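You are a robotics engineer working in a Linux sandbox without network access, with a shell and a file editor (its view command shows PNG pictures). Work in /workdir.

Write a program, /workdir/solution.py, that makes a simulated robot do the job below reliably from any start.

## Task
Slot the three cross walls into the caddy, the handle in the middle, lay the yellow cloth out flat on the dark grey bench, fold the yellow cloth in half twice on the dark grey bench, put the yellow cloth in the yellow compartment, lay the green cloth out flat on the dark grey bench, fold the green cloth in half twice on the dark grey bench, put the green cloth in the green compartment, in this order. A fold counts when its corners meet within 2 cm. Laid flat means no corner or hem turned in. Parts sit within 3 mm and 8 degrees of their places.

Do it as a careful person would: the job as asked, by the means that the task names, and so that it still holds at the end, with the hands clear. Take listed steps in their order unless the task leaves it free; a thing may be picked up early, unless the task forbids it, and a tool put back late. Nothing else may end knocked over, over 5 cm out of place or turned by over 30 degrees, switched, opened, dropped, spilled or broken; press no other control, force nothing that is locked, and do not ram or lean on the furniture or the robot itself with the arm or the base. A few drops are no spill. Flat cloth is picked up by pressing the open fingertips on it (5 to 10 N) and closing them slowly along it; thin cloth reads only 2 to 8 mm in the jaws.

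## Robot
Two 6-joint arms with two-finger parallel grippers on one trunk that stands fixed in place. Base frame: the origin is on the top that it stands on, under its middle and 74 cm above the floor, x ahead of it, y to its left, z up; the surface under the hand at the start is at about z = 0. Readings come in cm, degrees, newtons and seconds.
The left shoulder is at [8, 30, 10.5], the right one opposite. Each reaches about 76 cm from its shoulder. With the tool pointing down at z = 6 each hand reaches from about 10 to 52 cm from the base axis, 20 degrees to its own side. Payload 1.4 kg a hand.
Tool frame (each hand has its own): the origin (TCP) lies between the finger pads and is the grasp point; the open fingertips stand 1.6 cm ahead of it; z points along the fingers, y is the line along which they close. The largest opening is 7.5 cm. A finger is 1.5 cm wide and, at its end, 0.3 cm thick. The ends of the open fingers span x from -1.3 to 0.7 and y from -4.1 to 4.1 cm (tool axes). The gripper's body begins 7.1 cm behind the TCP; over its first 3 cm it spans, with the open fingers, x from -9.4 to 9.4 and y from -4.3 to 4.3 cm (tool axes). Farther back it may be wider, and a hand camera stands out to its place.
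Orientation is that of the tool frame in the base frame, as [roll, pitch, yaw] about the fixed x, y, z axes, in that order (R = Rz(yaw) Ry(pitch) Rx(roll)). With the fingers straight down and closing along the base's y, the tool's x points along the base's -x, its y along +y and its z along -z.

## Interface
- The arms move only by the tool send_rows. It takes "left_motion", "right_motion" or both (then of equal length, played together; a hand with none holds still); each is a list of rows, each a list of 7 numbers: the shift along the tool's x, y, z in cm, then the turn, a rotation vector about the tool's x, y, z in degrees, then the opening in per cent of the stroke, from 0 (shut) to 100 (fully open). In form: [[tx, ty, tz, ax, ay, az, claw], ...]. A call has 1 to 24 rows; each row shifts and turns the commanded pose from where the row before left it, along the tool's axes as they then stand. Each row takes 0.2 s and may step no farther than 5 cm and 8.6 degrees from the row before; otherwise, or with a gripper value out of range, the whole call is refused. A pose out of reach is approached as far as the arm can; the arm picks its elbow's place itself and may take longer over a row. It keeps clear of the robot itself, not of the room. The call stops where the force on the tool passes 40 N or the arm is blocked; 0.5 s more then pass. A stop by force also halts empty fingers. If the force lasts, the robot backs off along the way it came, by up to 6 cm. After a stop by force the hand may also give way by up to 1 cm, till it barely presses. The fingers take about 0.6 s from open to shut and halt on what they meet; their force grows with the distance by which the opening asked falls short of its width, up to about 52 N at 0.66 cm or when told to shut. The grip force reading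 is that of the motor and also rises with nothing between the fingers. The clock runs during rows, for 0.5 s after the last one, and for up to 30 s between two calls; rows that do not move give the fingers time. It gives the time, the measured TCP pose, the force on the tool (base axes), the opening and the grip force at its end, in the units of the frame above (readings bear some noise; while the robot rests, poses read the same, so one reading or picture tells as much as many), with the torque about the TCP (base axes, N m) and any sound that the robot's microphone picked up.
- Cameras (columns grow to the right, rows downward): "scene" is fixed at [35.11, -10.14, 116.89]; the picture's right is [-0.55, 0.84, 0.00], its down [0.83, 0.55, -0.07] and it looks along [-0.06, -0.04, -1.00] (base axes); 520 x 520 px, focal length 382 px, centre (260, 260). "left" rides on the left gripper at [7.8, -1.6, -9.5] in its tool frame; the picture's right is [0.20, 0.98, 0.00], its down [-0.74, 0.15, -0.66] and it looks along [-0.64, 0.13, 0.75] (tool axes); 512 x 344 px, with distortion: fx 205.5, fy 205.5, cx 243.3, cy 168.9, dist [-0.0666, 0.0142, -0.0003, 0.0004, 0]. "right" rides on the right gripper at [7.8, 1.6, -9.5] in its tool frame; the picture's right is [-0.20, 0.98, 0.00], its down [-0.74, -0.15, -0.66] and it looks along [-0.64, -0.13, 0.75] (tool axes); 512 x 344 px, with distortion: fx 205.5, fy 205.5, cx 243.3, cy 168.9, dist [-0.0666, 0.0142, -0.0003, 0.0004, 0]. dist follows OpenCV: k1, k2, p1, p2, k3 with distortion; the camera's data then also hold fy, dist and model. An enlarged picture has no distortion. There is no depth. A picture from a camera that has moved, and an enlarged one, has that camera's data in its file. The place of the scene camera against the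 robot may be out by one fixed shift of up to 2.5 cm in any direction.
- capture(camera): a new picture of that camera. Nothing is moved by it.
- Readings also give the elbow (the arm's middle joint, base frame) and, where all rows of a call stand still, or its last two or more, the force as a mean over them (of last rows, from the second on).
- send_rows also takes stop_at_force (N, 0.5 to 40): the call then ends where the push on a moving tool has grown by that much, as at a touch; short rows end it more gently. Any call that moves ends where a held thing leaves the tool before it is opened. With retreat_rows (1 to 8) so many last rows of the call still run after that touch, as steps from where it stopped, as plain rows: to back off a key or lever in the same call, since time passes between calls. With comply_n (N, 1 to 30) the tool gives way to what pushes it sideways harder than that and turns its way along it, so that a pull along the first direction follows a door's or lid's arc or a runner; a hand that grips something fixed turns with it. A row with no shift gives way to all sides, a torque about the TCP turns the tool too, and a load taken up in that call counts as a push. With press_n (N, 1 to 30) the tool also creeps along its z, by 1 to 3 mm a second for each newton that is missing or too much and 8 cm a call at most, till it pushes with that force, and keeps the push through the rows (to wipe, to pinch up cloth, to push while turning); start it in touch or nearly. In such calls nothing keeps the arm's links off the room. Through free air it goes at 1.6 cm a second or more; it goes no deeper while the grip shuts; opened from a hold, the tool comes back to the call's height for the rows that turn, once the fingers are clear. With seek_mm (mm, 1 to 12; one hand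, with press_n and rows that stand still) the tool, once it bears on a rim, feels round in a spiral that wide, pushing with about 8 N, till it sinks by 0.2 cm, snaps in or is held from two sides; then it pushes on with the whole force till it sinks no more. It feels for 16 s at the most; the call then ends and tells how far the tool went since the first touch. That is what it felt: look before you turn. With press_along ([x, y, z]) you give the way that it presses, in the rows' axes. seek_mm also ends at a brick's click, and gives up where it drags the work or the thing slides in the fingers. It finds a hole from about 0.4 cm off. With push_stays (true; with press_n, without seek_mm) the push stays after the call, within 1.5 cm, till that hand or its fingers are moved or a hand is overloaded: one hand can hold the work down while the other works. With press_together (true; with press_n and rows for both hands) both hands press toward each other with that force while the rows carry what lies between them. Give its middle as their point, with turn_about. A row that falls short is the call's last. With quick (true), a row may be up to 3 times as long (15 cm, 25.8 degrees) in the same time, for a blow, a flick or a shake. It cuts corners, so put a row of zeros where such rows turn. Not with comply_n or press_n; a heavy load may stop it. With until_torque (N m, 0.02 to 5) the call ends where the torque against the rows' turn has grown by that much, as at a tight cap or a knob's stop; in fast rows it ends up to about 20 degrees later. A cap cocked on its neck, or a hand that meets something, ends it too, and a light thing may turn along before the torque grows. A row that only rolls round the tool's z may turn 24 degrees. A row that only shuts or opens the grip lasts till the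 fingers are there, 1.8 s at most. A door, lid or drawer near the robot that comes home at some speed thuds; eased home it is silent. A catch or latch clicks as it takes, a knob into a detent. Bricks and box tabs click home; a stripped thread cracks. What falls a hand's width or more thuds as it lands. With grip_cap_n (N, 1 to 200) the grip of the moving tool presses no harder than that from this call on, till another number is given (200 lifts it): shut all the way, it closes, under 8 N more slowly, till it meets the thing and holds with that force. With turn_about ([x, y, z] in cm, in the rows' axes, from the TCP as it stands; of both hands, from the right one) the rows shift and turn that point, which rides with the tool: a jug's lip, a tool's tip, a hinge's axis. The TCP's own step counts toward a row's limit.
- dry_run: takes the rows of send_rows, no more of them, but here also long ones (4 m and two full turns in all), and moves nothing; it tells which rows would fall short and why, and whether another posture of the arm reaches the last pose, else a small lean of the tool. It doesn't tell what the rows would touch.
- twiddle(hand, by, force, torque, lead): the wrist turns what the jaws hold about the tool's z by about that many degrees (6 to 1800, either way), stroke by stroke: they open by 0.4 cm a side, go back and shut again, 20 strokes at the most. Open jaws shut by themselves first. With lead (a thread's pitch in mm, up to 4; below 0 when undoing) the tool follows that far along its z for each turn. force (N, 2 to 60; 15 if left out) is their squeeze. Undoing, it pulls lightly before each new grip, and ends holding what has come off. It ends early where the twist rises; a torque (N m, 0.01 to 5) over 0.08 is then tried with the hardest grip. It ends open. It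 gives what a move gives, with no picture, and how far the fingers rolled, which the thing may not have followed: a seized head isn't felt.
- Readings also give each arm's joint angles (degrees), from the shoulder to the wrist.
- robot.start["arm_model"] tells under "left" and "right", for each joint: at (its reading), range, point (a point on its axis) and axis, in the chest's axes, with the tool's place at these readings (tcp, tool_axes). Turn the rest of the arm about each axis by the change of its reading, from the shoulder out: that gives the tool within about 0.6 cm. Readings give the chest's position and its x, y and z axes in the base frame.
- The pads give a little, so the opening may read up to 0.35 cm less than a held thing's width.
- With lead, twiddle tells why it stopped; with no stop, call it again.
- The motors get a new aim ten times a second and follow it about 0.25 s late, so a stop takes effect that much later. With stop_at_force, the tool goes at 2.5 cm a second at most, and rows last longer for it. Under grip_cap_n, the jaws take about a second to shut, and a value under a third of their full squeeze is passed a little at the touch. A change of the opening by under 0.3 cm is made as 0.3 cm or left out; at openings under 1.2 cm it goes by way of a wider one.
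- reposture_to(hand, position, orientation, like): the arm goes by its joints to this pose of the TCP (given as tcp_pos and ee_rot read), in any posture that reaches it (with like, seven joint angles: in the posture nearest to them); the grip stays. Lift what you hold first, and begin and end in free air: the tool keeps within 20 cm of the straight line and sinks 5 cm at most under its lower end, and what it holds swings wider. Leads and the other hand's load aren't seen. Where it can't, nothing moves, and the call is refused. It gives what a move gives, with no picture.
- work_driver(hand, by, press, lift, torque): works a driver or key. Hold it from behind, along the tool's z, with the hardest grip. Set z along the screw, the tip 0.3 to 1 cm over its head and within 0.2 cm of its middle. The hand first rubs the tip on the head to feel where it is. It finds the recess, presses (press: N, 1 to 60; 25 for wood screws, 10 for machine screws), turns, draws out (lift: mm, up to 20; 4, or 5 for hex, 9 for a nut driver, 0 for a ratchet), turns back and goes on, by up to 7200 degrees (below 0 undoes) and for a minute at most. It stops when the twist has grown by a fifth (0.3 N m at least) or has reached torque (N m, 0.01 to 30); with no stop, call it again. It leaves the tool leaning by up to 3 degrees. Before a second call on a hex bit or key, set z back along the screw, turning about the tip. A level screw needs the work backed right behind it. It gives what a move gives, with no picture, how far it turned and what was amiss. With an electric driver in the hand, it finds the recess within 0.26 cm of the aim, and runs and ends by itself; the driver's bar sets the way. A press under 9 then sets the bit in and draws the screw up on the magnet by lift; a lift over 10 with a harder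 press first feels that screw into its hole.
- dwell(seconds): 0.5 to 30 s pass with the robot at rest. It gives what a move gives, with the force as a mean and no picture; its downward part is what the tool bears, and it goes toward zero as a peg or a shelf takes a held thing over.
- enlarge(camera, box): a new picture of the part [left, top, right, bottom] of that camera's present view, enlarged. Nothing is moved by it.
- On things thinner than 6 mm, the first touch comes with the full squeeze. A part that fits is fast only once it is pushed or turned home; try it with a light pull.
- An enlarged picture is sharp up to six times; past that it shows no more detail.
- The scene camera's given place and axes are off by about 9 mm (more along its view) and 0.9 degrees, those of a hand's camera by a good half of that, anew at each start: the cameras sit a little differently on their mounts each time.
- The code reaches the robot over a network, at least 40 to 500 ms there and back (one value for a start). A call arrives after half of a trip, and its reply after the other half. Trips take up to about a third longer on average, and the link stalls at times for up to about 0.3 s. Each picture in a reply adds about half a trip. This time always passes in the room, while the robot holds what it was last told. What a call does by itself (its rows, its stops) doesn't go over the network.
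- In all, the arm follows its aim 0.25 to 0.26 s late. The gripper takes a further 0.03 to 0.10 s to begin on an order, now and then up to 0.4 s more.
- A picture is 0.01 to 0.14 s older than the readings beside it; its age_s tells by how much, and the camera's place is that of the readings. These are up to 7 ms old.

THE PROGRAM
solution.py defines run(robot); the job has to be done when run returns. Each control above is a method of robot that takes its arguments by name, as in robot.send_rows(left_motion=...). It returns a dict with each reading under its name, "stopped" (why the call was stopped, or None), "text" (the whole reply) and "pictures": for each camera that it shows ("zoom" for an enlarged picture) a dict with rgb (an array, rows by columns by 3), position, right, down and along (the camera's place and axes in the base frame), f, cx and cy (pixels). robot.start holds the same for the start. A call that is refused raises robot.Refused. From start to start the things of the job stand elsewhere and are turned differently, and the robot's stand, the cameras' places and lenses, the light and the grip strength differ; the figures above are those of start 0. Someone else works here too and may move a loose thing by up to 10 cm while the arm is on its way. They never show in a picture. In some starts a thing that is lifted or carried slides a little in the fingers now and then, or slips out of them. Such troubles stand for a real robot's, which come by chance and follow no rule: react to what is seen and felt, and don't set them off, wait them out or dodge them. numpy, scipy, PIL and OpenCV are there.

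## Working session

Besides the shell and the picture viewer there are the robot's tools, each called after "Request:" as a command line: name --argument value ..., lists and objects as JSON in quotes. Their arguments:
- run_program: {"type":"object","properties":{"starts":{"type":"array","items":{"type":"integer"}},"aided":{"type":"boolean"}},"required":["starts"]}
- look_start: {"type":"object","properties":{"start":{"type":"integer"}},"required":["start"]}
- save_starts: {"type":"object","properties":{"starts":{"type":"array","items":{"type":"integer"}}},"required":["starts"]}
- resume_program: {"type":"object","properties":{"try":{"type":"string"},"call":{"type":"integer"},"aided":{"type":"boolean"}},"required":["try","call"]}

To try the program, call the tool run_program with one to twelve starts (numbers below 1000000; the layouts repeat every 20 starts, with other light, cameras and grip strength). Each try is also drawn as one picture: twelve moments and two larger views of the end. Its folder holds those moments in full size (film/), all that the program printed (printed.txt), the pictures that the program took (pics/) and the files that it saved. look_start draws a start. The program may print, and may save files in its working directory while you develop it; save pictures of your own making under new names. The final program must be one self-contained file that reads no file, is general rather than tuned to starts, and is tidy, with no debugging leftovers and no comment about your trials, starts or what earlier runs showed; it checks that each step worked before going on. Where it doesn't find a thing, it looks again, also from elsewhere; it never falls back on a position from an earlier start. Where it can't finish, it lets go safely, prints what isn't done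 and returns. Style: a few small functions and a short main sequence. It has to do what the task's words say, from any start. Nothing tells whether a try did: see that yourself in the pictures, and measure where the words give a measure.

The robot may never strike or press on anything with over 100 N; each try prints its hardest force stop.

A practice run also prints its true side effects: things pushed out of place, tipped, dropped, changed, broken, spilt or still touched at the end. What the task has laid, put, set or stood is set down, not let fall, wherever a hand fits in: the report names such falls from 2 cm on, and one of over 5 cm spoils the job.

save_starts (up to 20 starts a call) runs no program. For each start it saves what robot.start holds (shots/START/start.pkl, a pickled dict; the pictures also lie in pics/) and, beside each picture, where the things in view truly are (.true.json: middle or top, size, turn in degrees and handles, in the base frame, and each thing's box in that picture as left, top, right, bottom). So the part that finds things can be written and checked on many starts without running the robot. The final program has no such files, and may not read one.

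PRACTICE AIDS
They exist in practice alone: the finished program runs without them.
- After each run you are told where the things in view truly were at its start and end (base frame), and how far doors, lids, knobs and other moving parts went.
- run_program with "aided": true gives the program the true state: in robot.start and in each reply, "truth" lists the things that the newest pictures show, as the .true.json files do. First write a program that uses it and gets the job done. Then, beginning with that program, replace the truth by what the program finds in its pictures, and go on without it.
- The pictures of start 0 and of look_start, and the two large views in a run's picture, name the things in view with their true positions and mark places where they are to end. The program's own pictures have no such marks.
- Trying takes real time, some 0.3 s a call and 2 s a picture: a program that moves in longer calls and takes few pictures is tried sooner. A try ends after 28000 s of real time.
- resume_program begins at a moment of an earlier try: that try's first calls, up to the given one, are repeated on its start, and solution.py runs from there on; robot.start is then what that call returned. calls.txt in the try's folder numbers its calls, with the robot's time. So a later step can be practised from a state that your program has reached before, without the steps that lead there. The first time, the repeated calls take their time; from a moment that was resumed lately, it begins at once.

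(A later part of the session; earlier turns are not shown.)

```bash
cd /workdir; ls; ls src; wc -l src/*; cat mk.sh; cat e17.py
```

```text
__pycache__
calfit.pkl
dev.py
e1.py
e10.py
e11.py
e12.py
e13.py
e14.py
e15.py
e16.py
e17.py
e2.py
e3.py
e4.py
e5.py
e6.py
e7.py
e8.py
e9.py
ed.py
geo.py
kin.py
last.sh
lg.sh
lib.py
lib0.py
mk.sh
mock.py
mont.py
old
pics
runs
shots
solution.py
src
start0
t1.py
t10.py
t11.py
t12.py
t13.py
t14.py
t15.py
t16.py
t17.py
t18.py
t19.py
t2.py
t20.py
t21.py
t3.py
t4.py
t5.py
t6.py
t7.py
t8.py
t9.py
v
a_head.py
b_arm.py
c_view.py
d_fit.py
e_calibrate.py
f_cell.py
g_walls.py
h_cloth.py
z_dev.py
   97 src/a_head.py
  213 src/b_arm.py
   99 src/c_view.py
  231 src/d_fit.py
   67 src/e_calibrate.py
   77 src/f_cell.py
  184 src/g_walls.py
  239 src/h_cloth.py
   73 src/z_dev.py
 1280 total
cd /workdir; cat src/[a-y]_*.py src/z_dev.py $1 > solution.py
def run(robot):
    cell=DEV['cell']=Cell(Spy(robot))
    DEV['v']=int(robot.start['pictures']['scene']['rgb'].astype(int).sum())%4; note('VARIANT',DEV['v'])
    try:
        survey(cell); cell.find_rest()
        for index in (0,1,-1): mark(cell,f'wall{index}'); slot_wall(cell,index)
        cell.home=cell.rest.pose; mark(cell,'rest')
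        move_rest(cell,A(11,cell.caddy.origin[1]-18,0))
        for colour in ('yellow','green'):
            DEV['colour']=colour; mark(cell,colour)
            p=lay_flat(cell,colour); mark(cell,colour+'flat',p=p); p=fold_once(cell,colour,p); mark(cell,colour+'once',p=p); p=fold_twice(cell,colour,p); mark(cell,colour+'twice',p=p)
            put_in(cell,colour,p); cell.stand_aside(); keep_image(cell.overhead(cell.caddy.corners()).rgb,'e'); note('END',true_cloth(cell,colour))
    except Exception: note(traceback.format_exc())
```

```bash
cd /workdir; cat src/a_head.py src/b_arm.py src/c_view.py
```

```text
"""Slot the cross walls into the caddy, then fold both cloths twice and put each in its compartment.

Lengths are in cm and angles in degrees, in the robot's base frame.
"""
import copy
import itertools

import cv2
import numpy as np
from scipy import ndimage, optimize
from scipy.spatial.transform import Rotation

X, Y, UP = np.eye(3)


class Trouble(Exception):
    """A step that cannot be done or did not work."""


class Stopped(Trouble):
    """A move that the robot cut short."""


class Lost(Trouble):
    """A thing that is not where it was thought to be."""


class Slipped(Stopped):
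    """A held thing left the fingers."""


def unit(v):
    return np.asarray(v, float) / max(np.linalg.norm(v), 1e-9)


def heading(deg):
    return np.array([np.cos(np.radians(deg)), np.sin(np.radians(deg)), 0.])


def bearing(v):
    return np.degrees(np.arctan2(v[1], v[0]))


def wrap(deg, period=360):
    return (deg + period / 2) % period - period / 2


def at(p, z=0.):
    return np.array([p[0], p[1], z], float)


def dist(p, q):
    return float(np.hypot(p[0] - q[0], p[1] - q[1]))


def turn(vector):
    return Rotation.from_rotvec(vector, degrees=True).as_matrix()


def turn_of(matrix):
    return Rotation.from_matrix(matrix).as_rotvec(degrees=True)


def tool(yaw, lean=0.):
    """Tool axes with the fingers leaning by `lean` toward `yaw`, the camera behind them."""
    c, s = np.cos(np.radians(lean)), np.sin(np.radians(lean))
    ahead = heading(yaw)
    return np.column_stack([-c * ahead - s * UP, np.cross(UP, ahead), s * ahead - c * UP])


ORIGIN = np.zeros(3), np.eye(3)


def carried(pose, start, end):
    """Where a pose (point, axes) gets to when it rides along from pose `start` to pose `end`."""
    twist = end[1] @ start[1].T
    return end[0] + twist @ (pose[0] - start[0]), twist @ pose[1]


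def raised(pose, by):
    return pose[0] + by * UP, pose[1]


class Placed:
    """Something with an `origin` and `axes`."""

    @property
    def pose(self):
        return self.origin, self.axes

    def placed(self, origin, axes):
        other = copy.copy(self)
        other.origin, other.axes = np.array(origin, float), axes
        return other

    def carried(self, start, end):
        return self.placed(*carried(self.pose, start, end))


# ---------------------------------------------------------------- arms

LINKS = np.array([26.4, 25.22, 7.4])
SHOULDER, HAND, HAND_OFFSET, TIP, STROKE, ELBOW_BEND = 2., 16.63, 4.4, 1.6, 7.5, 13.77
JOINT_LOW = np.array([-145, -88, ELBOW_BEND, -88, -88, -118])
JOINT_HIGH = np.array([145, 118, 175, 88, 88, 118])
GIVE = np.array([.41, .41, .41, 3.3, 3.3, 3.3])  # degrees that a joint yields to 1 N cm per degree
SAG = np.array([[0, 0, 0], [.13, .08, .03], [0, .06, .02], [0, 0, .25], [0, 0, 0], [0, 0, 0]])


def link_angles(q):
    return np.radians([q[1], q[1] + q[2] - ELBOW_BEND, q[1] + q[2] + q[3]])


def forward(base, q):
    """The fingertip point and tool axes at these joint angles."""
    angles = link_angles(q)
    wrist = base + (SHOULDER + LINKS @ np.sin(angles)) * heading(q[0]) + LINKS @ np.cos(angles) * UP
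    axes = turn(q[0] * UP) @ Rotation.from_euler('YXZ', [q[1] + q[2] + q[3], -q[4], q[5]], degrees=True).as_matrix()
    return wrist + axes @ [HAND_OFFSET, 0, HAND + TIP], axes


def inverse(base, tip, axes):
    """The joint angles for a pose; a point too far away gives a straight elbow."""
    upper, fore, link = LINKS
    z, wrist = axes[:, 2], tip - axes @ [HAND_OFFSET, 0, HAND + TIP] - base
    out = unit(at(wrist))
    pitch = np.arctan2(z @ out, z[2]) % (2 * np.pi)
    a, b = wrist @ out - SHOULDER - link * np.sin(pitch), wrist[2] - link * np.cos(pitch)
    elbow = np.arccos(np.clip((a * a + b * b - upper ** 2 - fore ** 2) / (2 * upper * fore), -1, 1))
    shoulder = np.arctan2(a, b) - np.arctan2(fore * np.sin(elbow), upper + fore * np.cos(elbow))
    x = np.cos(pitch) * out - np.sin(pitch) * UP
    q = np.degrees([np.arctan2(out[1], out[0]), shoulder, elbow, pitch - shoulder - elbow,
                    np.arcsin(z[1] * out[0] - z[0] * out[1]), np.arctan2(-axes[:, 1] @ x, axes[:, 0] @ x)])
    return q + [0, 0, ELBOW_BEND, -ELBOW_BEND, 0, 0]


def trailing(q, side):
    """How far each joint stays behind its command: by its load, and by its friction in the way it turns."""
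    reach = LINKS @ np.sin(link_angles(q))
    return (np.array([.12 * side, -.13 - .006 * reach, -.04, 0, .007 * q[4], .14 * side]),
            np.array([.33, .1 + .029 * reach, .92, .95, .95, .82]))


class Arm:
    """One arm. A pose is (fingertip point, tool axes) as it truly is, once `error` has been measured."""

    def __init__(self, robot, name):
        self.robot, self.name, self.reply = robot, name, robot.start
        self.side = 1 if name == 'left' else -1
        self.base = np.array([6., 30. * self.side, 10.5])
        self.error = np.zeros(15)  # joint offsets, shift of the base, shift and turn of the camera
        self.opening, self.push = self.width, 0.  # push: the force with which it is to bear down
        self.eye = View(robot.start['pictures'][name]).carried(self.reading, ORIGIN)
        self.anchor()

    def read(self, what):
        return np.array(self.reply[f'{self.name}_{what}'])

    @property
    def width(self):
        return float(self.read('gripper_width'))

    @property
    def reading(self):
        axes = Rotation.from_euler('xyz', self.read('ee_rot'), degrees=True).as_matrix()
        return self.read('tcp_pos') + TIP * axes[:, 2], axes

    @property
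    def pose(self):
        return self.true(self.reading)

    def true(self, reading):
        q = inverse(self.base, *reading)
        return forward(self.base + self.error[6:9], q + self.error[:6] + SAG @ np.sin(link_angles(q)))

    def joints(self, tip, axes):
        """What the joints read at a true pose."""
        q = inverse(self.base + self.error[6:9], tip, axes)
        return q - self.error[:6] - SAG @ np.sin(link_angles(q))

    def margin(self, tip, axes):
        """Degrees left to the nearest joint limit."""
        q = self.joints(tip, axes)
        return min((q - JOINT_LOW).min(), (JOINT_HIGH - q).min(), q[2] - ELBOW_BEND - 10)

    def anchor(self):
        """Make the commanded pose a known one: the present pose."""
        tip, axes = self.command = self.reading
        self.aim, self.lead, self.push = self.pose, np.zeros(6), 0.
        try:
            self.reply = self.robot.reposture_to(
                hand=self.name, position=(tip - TIP * axes[:, 2]).tolist(),
                orientation=Rotation.from_matrix(axes).as_euler('xyz', degrees=True).tolist())
        except self.robot.Refused:
            pass

    def attitude(self, tip, axes):
        """The tool's lean outward, lean sideways and roll, as seen from the arm's base."""
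        local = turn([0, -180, 0]) @ turn(-bearing(tip - self.base) * UP) @ axes
        return Rotation.from_matrix(local).as_euler('YXZ', degrees=True) * [-1, 1, 1]

    def reaching(self, tip, attitude):
        """The pose with this attitude, leant farther out and rolled back where the joints need it."""
        out, side, roll = attitude
        while out < 80:
            axes = turn(bearing(tip - self.base) * UP) @ Rotation.from_euler(
                'YXZ', [180 - out, side, roll], degrees=True).as_matrix()
            q = self.joints(tip, axes)
            if abs(q[5]) > JOINT_HIGH[5] - 2 and abs(roll) > 1:
                roll -= np.sign(roll)
            elif q[3] > JOINT_HIGH[3] - 2 or q[2] < ELBOW_BEND + 12:
                out += .5
            elif self.margin(tip, axes) > 1.9:
                return tip, axes
            else:
                break
        raise Trouble(f'the {self.name} hand cannot reach {tip.round(1)}')

    def between(self, start, end, count):
        """Poses and openings along the straight line between two stops."""
        a, b = self.attitude(*start[:2]), self.attitude(*end[:2])
        return [(*self.reaching(start[0] + t * (end[0] - start[0]), a + t * (b - a)), start[2] + t * (end[2] - start[2]))
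                for t in np.arange(1, count + 1) / count]

    def row(self, q):
        """The row that takes the commanded pose to these joint readings."""
        (p, a), (r, b) = self.command, forward(self.base, np.clip(q, JOINT_LOW + .5, JOINT_HIGH - .5))
        self.command = r, b
        shift = a.T @ (r - TIP * b[:, 2] - p + TIP * a[:, 2])
        return [*shift.tolist(), *turn_of(a.T @ b).tolist(), float(np.clip(100 * self.opening / STROKE, 0, 100))]

    def rows(self, poses):
        """Rows through the poses; each joint is led by its dead band in the way it turns."""
        rows, last = [], self.joints(*self.aim)
        for tip, axes, self.opening in poses:
            q = self.joints(tip, axes)
            load, band = trailing(q, self.side)
            self.lead = self.lead + np.clip(np.clip(self.lead + 8 * (q - last), -band, band) - self.lead, -1, 1)
            rise = np.array([forward(self.base, q + step)[0][2] - forward(self.base, q - step)[0][2] for step in np.eye(6) / 2])
            rows.append(self.row(q + load + self.lead - self.push * GIVE * rise))
            last, self.aim = q, (tip, axes)
        return rows

    def move(self, *stops, **how):
        drive({self: stops}, **how)

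    def route(self, tip, axes, height, opening=None):
        """Stops that lead up to `height`, round the arm's base and down to the pose."""
        start = self.aim[0]
        ends = np.array([[dist(p, self.base), bearing(p - self.base), *self.attitude(p, a)]
                         for p, a in (self.aim, (tip, axes))])
        stops = [(at(start, max(start[2], height)),)]
        for t in (1 / 3, 2 / 3, 1):
            radius, angle, *attitude = ends[0] + t * (ends[1] - ends[0])
            z = max(height, start[2] + t * (tip[2] - start[2]))
            stops.append((*self.reaching(at(self.base + radius * heading(angle), z), attitude), opening))
        return stops + [(tip, axes)]


def send(rows, **options):
    """Play rows for one arm or both; a stop leaves the commanded pose unknown, so it is set anew."""
    arms = list(rows)
    for i in range(0, len(rows[arms[0]]), 24):
        reply = arms[0].robot.send_rows(**{a.name + '_motion': rows[a][i:i + 24] for a in arms}, **options)
        for arm in arms:
            arm.reply = reply
        if reply['stopped'] or 'out of reach' in reply['text']:
            for arm in arms:
                arm.opening = rows[arm][i][6] * STROKE / 100
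                arm.anchor()
            why = str(reply['stopped'] or 'a pose was out of reach')
            raise (Slipped if 'left the tool' in why else Stopped)(why)


def drive(plans, step=3.4, spin=6., grip=2.5, **options):
    """Move arms together through stops (tip, axes, opening); None keeps what was before."""
    paths = {arm: [(*arm.aim, arm.opening)] for arm in plans}
    for stops in itertools.zip_longest(*plans.values(), fillvalue=()):
        ends = {arm: tuple(old if new is None else new for old, new in zip(paths[arm][-1], (*stop, None, None, None)))
                for arm, stop in zip(plans, stops)}
        count = 1
        while True:
            legs = {arm: arm.between(paths[arm][-1], ends[arm], count) for arm in plans}
            need = max(max(np.linalg.norm(b[0] - a[0]) / step, np.linalg.norm(turn_of(a[1].T @ b[1])) / spin,
                           abs(b[2] - a[2]) / grip)
                       for arm in plans for a, b in zip(paths[arm][-1:] + legs[arm], legs[arm]))
            if need <= 1.001 or count > 150:
                break
            count = int(np.ceil(count * need - .001))
        for arm in plans:
            paths[arm] += legs[arm]
    send({arm: arm.rows(paths[arm][1:]) for arm in plans}, **options)


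def settle(*arms, within=.15, tries=3):
    """Work the arms, in free air, up to the poses they were aimed at."""
    for _ in range(tries):
        rows = {}
        for arm in arms:
            off, twist = arm.aim[0] - arm.pose[0], turn_of(arm.aim[1] @ arm.pose[1].T)
            if np.linalg.norm(off) < within and np.linalg.norm(twist) < 4 * within:
                continue
            goal, now, start = arm.joints(*arm.aim), arm.joints(*arm.pose), inverse(arm.base, *arm.command)
            load, band = trailing(goal, arm.side)
            lag, way = start - now - load, np.sign(goal - now)
            arm.lead = np.where(abs(goal - now) > .12, way * np.clip(way * lag, band, 2.2 * band), .5 * lag)
            rows[arm] = [arm.row(start + t * (goal + load + arm.lead - start)) for t in (.5, 1, 1)]
        if not rows:
            return
        send(rows)


# ---------------------------------------------------------------- cameras


class View(Placed):
    """A picture and its camera."""

    def __init__(self, picture):
        self.rgb = np.ascontiguousarray(picture['rgb'], np.uint8)
        self.origin = np.array(picture['position'], float)
        self.axes = Rotation.from_matrix(np.column_stack([picture[k] for k in ('right', 'down', 'along')])).as_matrix()
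        self.focal = np.array([picture['f'], picture.get('fy', picture['f'])], float)
        self.centre = np.array([picture['cx'], picture['cy']], float) - .5
        self.lens = np.array(picture.get('dist', np.zeros(5)), float)
        self.size = np.array(self.rgb.shape[1::-1])

    def bend(self, q):
        """Lens distortion of normalised picture points."""
        k1, k2, p1, p2, k3 = self.lens
        x, y = q[..., 0], q[..., 1]
        r = np.minimum(x * x + y * y, 4)
        return np.stack([x * k + 2 * p1 * x * y + p2 * (r + 2 * x * x), y * k + p1 * (r + 2 * y * y) + 2 * p2 * x * y], -1)

    def pixels(self, points):
        local = (np.asarray(points) - self.origin) @ self.axes
        return self.centre + self.focal * self.bend(local[..., :2] / np.maximum(local[..., 2:], 1e-3))

    def rays(self, pixels):
        goal = q = (np.asarray(pixels) - self.centre) / self.focal
        for _ in range(12):
            q = q + goal - self.bend(q)
        return np.concatenate([q, np.ones_like(q[..., :1])], -1) @ self.axes.T

    def ground(self, pixels, z=0.):
        rays = self.rays(pixels)
        return self.origin + rays * (z - self.origin[2]) / rays[..., 2:]

    def holds(self, pixels, border=1):
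        return ((pixels >= border) & (pixels <= self.size - 1 - border)).all(-1)

    def sample(self, points, image=None):
        """The colours (or the values of `image`) seen at a two-dimensional array of points."""
        pixels = np.clip(self.pixels(points), -9, 9999).astype(np.float32)
        return cv2.remap(self.rgb if image is None else image, pixels[..., 0], pixels[..., 1], cv2.INTER_LINEAR)


def true_eye(arm):
    """The hand's camera as it truly sits on the tool."""
    return arm.eye.carried(ORIGIN, (arm.error[9:12], turn(arm.error[12:])))


def reading_of(arm, view):
    """What the arm read when its camera took this picture."""
    return carried(ORIGIN, arm.eye.pose, view.pose)


def mounted(arm, view):
    """A hand camera's picture, with the camera where it truly was."""
    return view.placed(*true_eye(arm).carried(ORIGIN, arm.true(reading_of(arm, view))).pose)


def capture(robot, camera):
    return View(robot.capture(camera=camera)['pictures'][camera])


def enlarge(robot, camera, view, points):
    """A new picture of the part of `view` that holds the points."""
    pixels = view.pixels(points).reshape(-1, 2)
    half = np.clip((np.ptp(pixels, axis=0) / view.size).max() / 2, 1 / 12, 1 / 2) * view.size
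    middle = np.clip((pixels.min(0) + pixels.max(0)) / 2, half, view.size - half)
    box = [int(round(v)) for v in (*(middle - half), *(middle + half))]
    return View(robot.enlarge(camera=camera, box=box)['pictures']['zoom'])


def look(arm, points=None):
    """A new picture from the hand, enlarged round the points."""
    if points is None:
        return mounted(arm, capture(arm.robot, arm.name))
    eye = true_eye(arm).carried(ORIGIN, arm.pose)
    return enlarge(arm.robot, arm.name, eye, points).carried(arm.eye.carried(ORIGIN, arm.reading).pose, eye.pose)


def viewpoint(arm, points, merit, leans=(10, 25, 40), clear=0.):
    """A pose on the arm's own side from which its camera shows the points, along a line of sight of high `merit`."""
    middle, found = points.mean(0), []
    for radius, angle, height in itertools.product(range(20, 51, 5), range(-110, 111, 10), (11, 18)):
        tip = at(arm.base + radius * heading(angle), height)
        if tip[1] * arm.side < 11 or dist(tip, (0, 0)) < 22 or min(dist(tip, p) for p in points) < clear:
            continue
        for lean, skew in itertools.product(leans, (-50, -25, 0, 25, 50)):
            pose = tip, tool(bearing(middle - tip) + skew, lean)
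            view = arm.eye.carried(ORIGIN, pose)
            pixels, way = view.pixels(points), middle - view.origin
            shown = view.holds(pixels, 10) & (pixels[:, 1] < np.clip(abs(pixels[:, 0] - view.centre[0]) + 90, 125, 230))
            if dist(view.origin, arm.base) > 13:
                found.append((shown.mean() + merit(unit(way)) - np.linalg.norm(way) / 100, len(found), pose))
    return next(pose for _, _, pose in sorted(found, reverse=True) if arm.margin(*pose) > 6)
```

```bash
cd /workdir; cat src/g_walls.py
```

```text
# ---------------------------------------------------------------- the walls

HOVER, CARRY, WALL_OPENING = 4.6, 10.5, 2.6


def plan_grasp(cell, wall, goal):
    """The cost, the wall's pose, its goal and the hand's pose on it, for the best grasp that suits both; or None."""
    arm, found = cell.right, []
    depth = 3.7 if wall.high[:, 2].max() > 4 else 1.8
    for lean, offset, *flips in itertools.product(range(0, 41, 5), (2, 0, -2, -4) if depth < 2 else (2, 0), (0, 180), (0, 180)):
        grasp = np.array([offset, 0, depth]), tool(0, lean)
        ends = [(body.origin, body.axes @ turn(flip * UP)) for body, flip in zip((wall, goal), flips)]
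        poses = [carried(grasp, ORIGIN, end) for end in ends]
        margin = min(arm.margin(*raised(pose, height)) for pose in poses for height in (0, HOVER + 3))
        lenses = [arm.eye.carried(ORIGIN, pose).origin for pose in poses]
        room = min(min(dist(lens, arm.base) - 10.5, cell.caddy.gap(lens) - 3) for lens in lenses)
        if margin > 4 and room > 0:
            found.append((lean + abs(offset) + 6 * max(1.5 - room, 0) + max(10 - margin, 0), *ends, grasp))
    return min(found, key=lambda plan: plan[0], default=None)


def grip(arm, holder, pose, look_at, opening, widths):
    """Close the fingers at `pose` on a part of `holder`, corrected by what `look_at` makes of the hand's picture."""
    arm.move(*arm.route(*raised(pose, HOVER), 12, opening))
    pose = carried(pose, holder.pose, look_at(look(arm)).pose)
    arm.move(*arm.route(*raised(pose, 2.5), 0)[3:], step=2)
    arm.move(pose, step=1.3)
    settle(arm, tries=1)
    log(arm, 'before grip')  # dev
    arm.move((None, None, 0), (None, None, 0), grip=1.5)
    log(arm, 'gripped')  # dev
    if not widths[0] < arm.width < widths[1]:
        raise Lost('the fingers missed')
    return pose


def sight_wall(cell, wall, caddy, doubt=1.):
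    """The wall, which is in or over the caddy, where the left camera shows it along its length and in height."""
    corners = np.r_[wall.corners() + doubt * UP, wall.corners() * [1, 1, 0]]
    found = caddy
    for points, off in ((None, .6), (np.r_[corners + 4 * X, corners - 4 * X], .06)):
        view = look(cell.left, points)
        found, caddy_share = fit(view, found, freedoms(view.origin, off * np.eye(3), 2 * off * np.eye(3)), [wall, *cell.screens()])
        keep(view, [found], [wall] + cell.screens())  # dev
    view = view.carried(found.pose, caddy.pose)
    along, across, up = wall.axes.T
    ways = freedoms(cell.right.pose[0], [.6 * doubt * along, .03 * across, .4 * doubt * up], [2.5 * doubt * across, .2 * up])
    found, share = fit(view, wall, ways, [caddy, *cell.screens()])
    note(f'   shares {caddy_share:.2f} {share:.2f} moved {(found.origin - wall.origin) @ wall.axes} {turn_of(wall.axes.T @ found.axes)}')  # dev
    keep(view, [found], [caddy] + cell.screens())  # dev
    if min(share, caddy_share) < SEEN:
        raise Lost('the wall is not to be seen')
    return found


def in_plane(wall, goal):
    """The wall, put in the plane of its slot."""
    tip, axes = carried(wall.pose, goal.pose, ORIGIN)
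    return wall.placed(*carried((tip * [1, 0, 1], turn(turn_of(axes) * Y)), ORIGIN, goal.pose))


def offset_of(wall, goal):
    """How far the wall's worse end is from its goal along its length, across it and in height."""
    return np.abs([(wall.point(end, 0, 0) - goal.point(end, 0, 0)) @ goal.axes for end in (-10, 10)]).max(0)


def align_wall(cell, wall, goal):
    """Bring the held wall right over its slot; gives the wall in the hand's axes and the caddy as the hand sees it."""
    arm = cell.right
    for attempt in range(5):
        caddy, pose = cell.locate(look(arm), cell.caddy, [wall.carried(ORIGIN, arm.pose)]), arm.pose
        if attempt < 2:
            wall = sight_wall(cell, wall.carried(ORIGIN, pose), caddy, 2.5 if attempt == 0 else 1).carried(pose, ORIGIN)
        held, over = wall.carried(ORIGIN, pose), goal.placed(*raised(goal.carried(cell.caddy.pose, caddy.pose).pose, HOVER))
        note(f'  align off {offset_of(held, over)} true {true_wall(cell, goal)}')  # dev
        if attempt and (offset_of(held, over) < (.25, .2, .6)).all():
            break
        arm.move(carried(pose, held.pose, over.pose), step=1.5, spin=3)
        settle(arm, within=.1, tries=2)
    return wall, caddy


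def enter_slot(cell, wall, seat, caddy, drift):
    """Lower the held wall, swaying it across the slot's mouth; tells whether both its ends went in."""
    arm, across = cell.right, seat.axes[:, 1]
    tip, axes = carried(ORIGIN, wall.pose, seat.pose)
    arm.move((tip + 2 * UP - drift * across, axes), step=.5)
    log(arm, 'mouth')  # dev
    arm.move(*[(tip + height * UP + (sway - drift) * across,)
               for height, sway in ((1.9, .45), (1.8, -.45), (1.7, .45), (1.6, -.45), (1.3, 0), (.9, 0))], step=.4)
    log(arm, 'half down')  # dev
    if arm.pose[0][2] > tip[2] + 2.1:
        return False
    seen = sight_wall(cell, in_plane(wall.carried(ORIGIN, arm.pose), seat), caddy)
    note(f'  half off {offset_of(seen, seat)} {(seen.origin - seat.origin) @ seat.axes} true {true_wall(cell, seat)}')  # dev
    return offset_of(seen, seat)[2] < 2.1


def sink_wall(cell, wall, goal, seat):
    """Let the wall sink in its slots; while one end stays up, shift it toward the other. Tells whether it is home."""
    arm = cell.right
    for _ in range(4):
        arm.move((None, None, WALL_OPENING), (), raised(carried(ORIGIN, wall.pose, seat.pose), .4), grip=1)
        caddy = cell.locate(look(arm), cell.caddy, [seat])
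        seat = goal.carried(cell.caddy.pose, caddy.pose)
        seen = sight_wall(cell, seat.placed(*raised(seat.pose, .4)), caddy, 1.2)
        back, front = (seen.point(end, 0, 0)[2] - seat.origin[2] for end in (-9, 9))
        note(f'  sunk {back:.2f} {front:.2f} {(seen.origin - seat.origin) @ seat.axes} true {true_wall(cell, seat)}')  # dev
        if max(back, front) < .5:
            return True
        arm.move(raised(carried(ORIGIN, wall.pose, seat.pose), .4))
        arm.move((None, None, 0), (), grip=1.5)
        arm.move((arm.aim[0] + .8 * np.sign(back - front) * seat.axes[:, 0],), (), step=.2)
    return False


def seat_wall(cell, wall, goal):
    """Bring the held wall (given in the hand's axes) home in its slot."""
    arm, drift = cell.right, 0.
    for _ in range(9):
        wall, caddy = align_wall(cell, wall, goal)
        seat = goal.carried(cell.caddy.pose, caddy.pose)
        if enter_slot(cell, wall, seat, caddy, drift) and sink_wall(cell, wall, goal, seat):
            return
        held = wall.carried(ORIGIN, arm.pose)
        seat = goal.carried(cell.caddy.pose, cell.locate(look(arm), cell.caddy, [held]).pose)
        drift = np.clip(drift + .6 * (held.origin - seat.origin) @ seat.axes[:, 1], -.35, .35)
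        note(f'  stuck drift {drift:.2f} true {true_wall(cell, goal)}')  # dev
        tip, axes = carried(ORIGIN, wall.pose, seat.pose)
        arm.move((tip + 2 * UP, axes), (tip + (HOVER + 1) * UP,), step=1)
    raise Trouble('a wall does not go down in its slot')


def choose_wall(cell, index):
    """The place in the rest of a wall for this slot, and the plan for it; an awkward rest is set straight first."""
    for attempt in range(2):
        plans = {place: plan for place in cell.waiting if bool(place) == bool(index)
                 if (plan := plan_grasp(cell, PLACES[place].placed(cell.rest.point(0, place, .5), cell.rest.axes), cell.slot(index)))}
        if plans:
            return min(plans.items(), key=lambda item: item[1][0])
        if attempt or not index:
            raise Trouble('no grasp suits both the rest and the slot')
        move_rest(cell, at([30, cell.caddy.origin[1] - 25]), [70, 90, 250, 270])


def slot_wall(cell, index):
    """Take a wall from the rest and put it in this slot."""
    arm = cell.right
    place, (_, start, end, grasp) = choose_wall(cell, index)
    note(f'== slot {index} place {place} grasp {grasp[0]} lean {np.degrees(np.arcsin(grasp[1][0, 2])):.0f}')  # dev
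    goal = cell.slot(index).placed(*end)
    lookout = viewpoint(cell.left, np.r_[goal.corners(), goal.corners() + 7 * UP],
                        lambda way: 2 * min(abs(way @ goal.axes[:, 1]), .7), clear=13)
    pose = grip(arm, cell.rest, carried(grasp, ORIGIN, start), lambda view: cell.locate(view, cell.rest, [cell.caddy]),
                WALL_OPENING, (.25, .7))
    cell.left.move(*cell.left.route(*lookout, 13, 0))
    cell.waiting.remove(place)
    cell.rest = rest_with(cell.waiting).placed(*cell.rest.pose)
    arm.move(raised(pose, HOVER), step=1.5)
    arm.move(*arm.route(*raised(carried(grasp, ORIGIN, end), HOVER + 3), grasp[0][2] + CARRY), step=2.5, spin=5)
    seat_wall(cell, goal.carried(carried(grasp, ORIGIN, end), ORIGIN), goal)
    arm.move(raised(arm.aim, 6), step=2)
    cell.slotted.append(index)
    note(f'  released {true_wall(cell, goal)}')  # dev


def move_rest(cell, place, angles=range(0, 360, 15)):
    """Carry the rest, by one of its rails, to this place and one of these angles."""
    arm, rest, found = cell.right, cell.rest, []
    for rail, yaw, lean, goal in itertools.product((-4.8, 4.8), (-90, 90), (0, 10, 20), [turn(a * UP) for a in angles]):
        grasp = np.array([rail, 0, .75]), tool(yaw, lean)
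        poses = [carried(grasp, ORIGIN, end) for end in (rest.pose, (place, goal))]
        margin = min(arm.margin(*pose) for pose in poses)
        room = min(min(dist(p, arm.base) + 2, dist(p, (0, 0))) for pose in poses for p in (pose[0], arm.eye.carried(ORIGIN, pose).origin))
        found.append((min(margin, 12) + min(room, 18) - lean / 10 - np.linalg.norm(turn_of(goal @ rest.axes.T)) / 60, len(found), *poses))
    _, _, start, end = max(found)
    note(f'== move rest {start[0]} {arm.attitude(*start)} -> {end[0]} {arm.attitude(*end)}')  # dev
    pose = grip(arm, rest, start, lambda view: cell.locate(view, rest, [cell.caddy]), 3.6, (1.2, 2))
    arm.move(raised(pose, .5), raised(end, .5), step=2, spin=4)
    arm.move(raised(end, -.1), step=.8)
    arm.move((None, None, 3.6), (None, None, 3.6), raised(end, 6), step=2, grip=1)
    cell.rest = upright(cell.locate(look(arm), rest.carried(start, end), [cell.caddy]))
```

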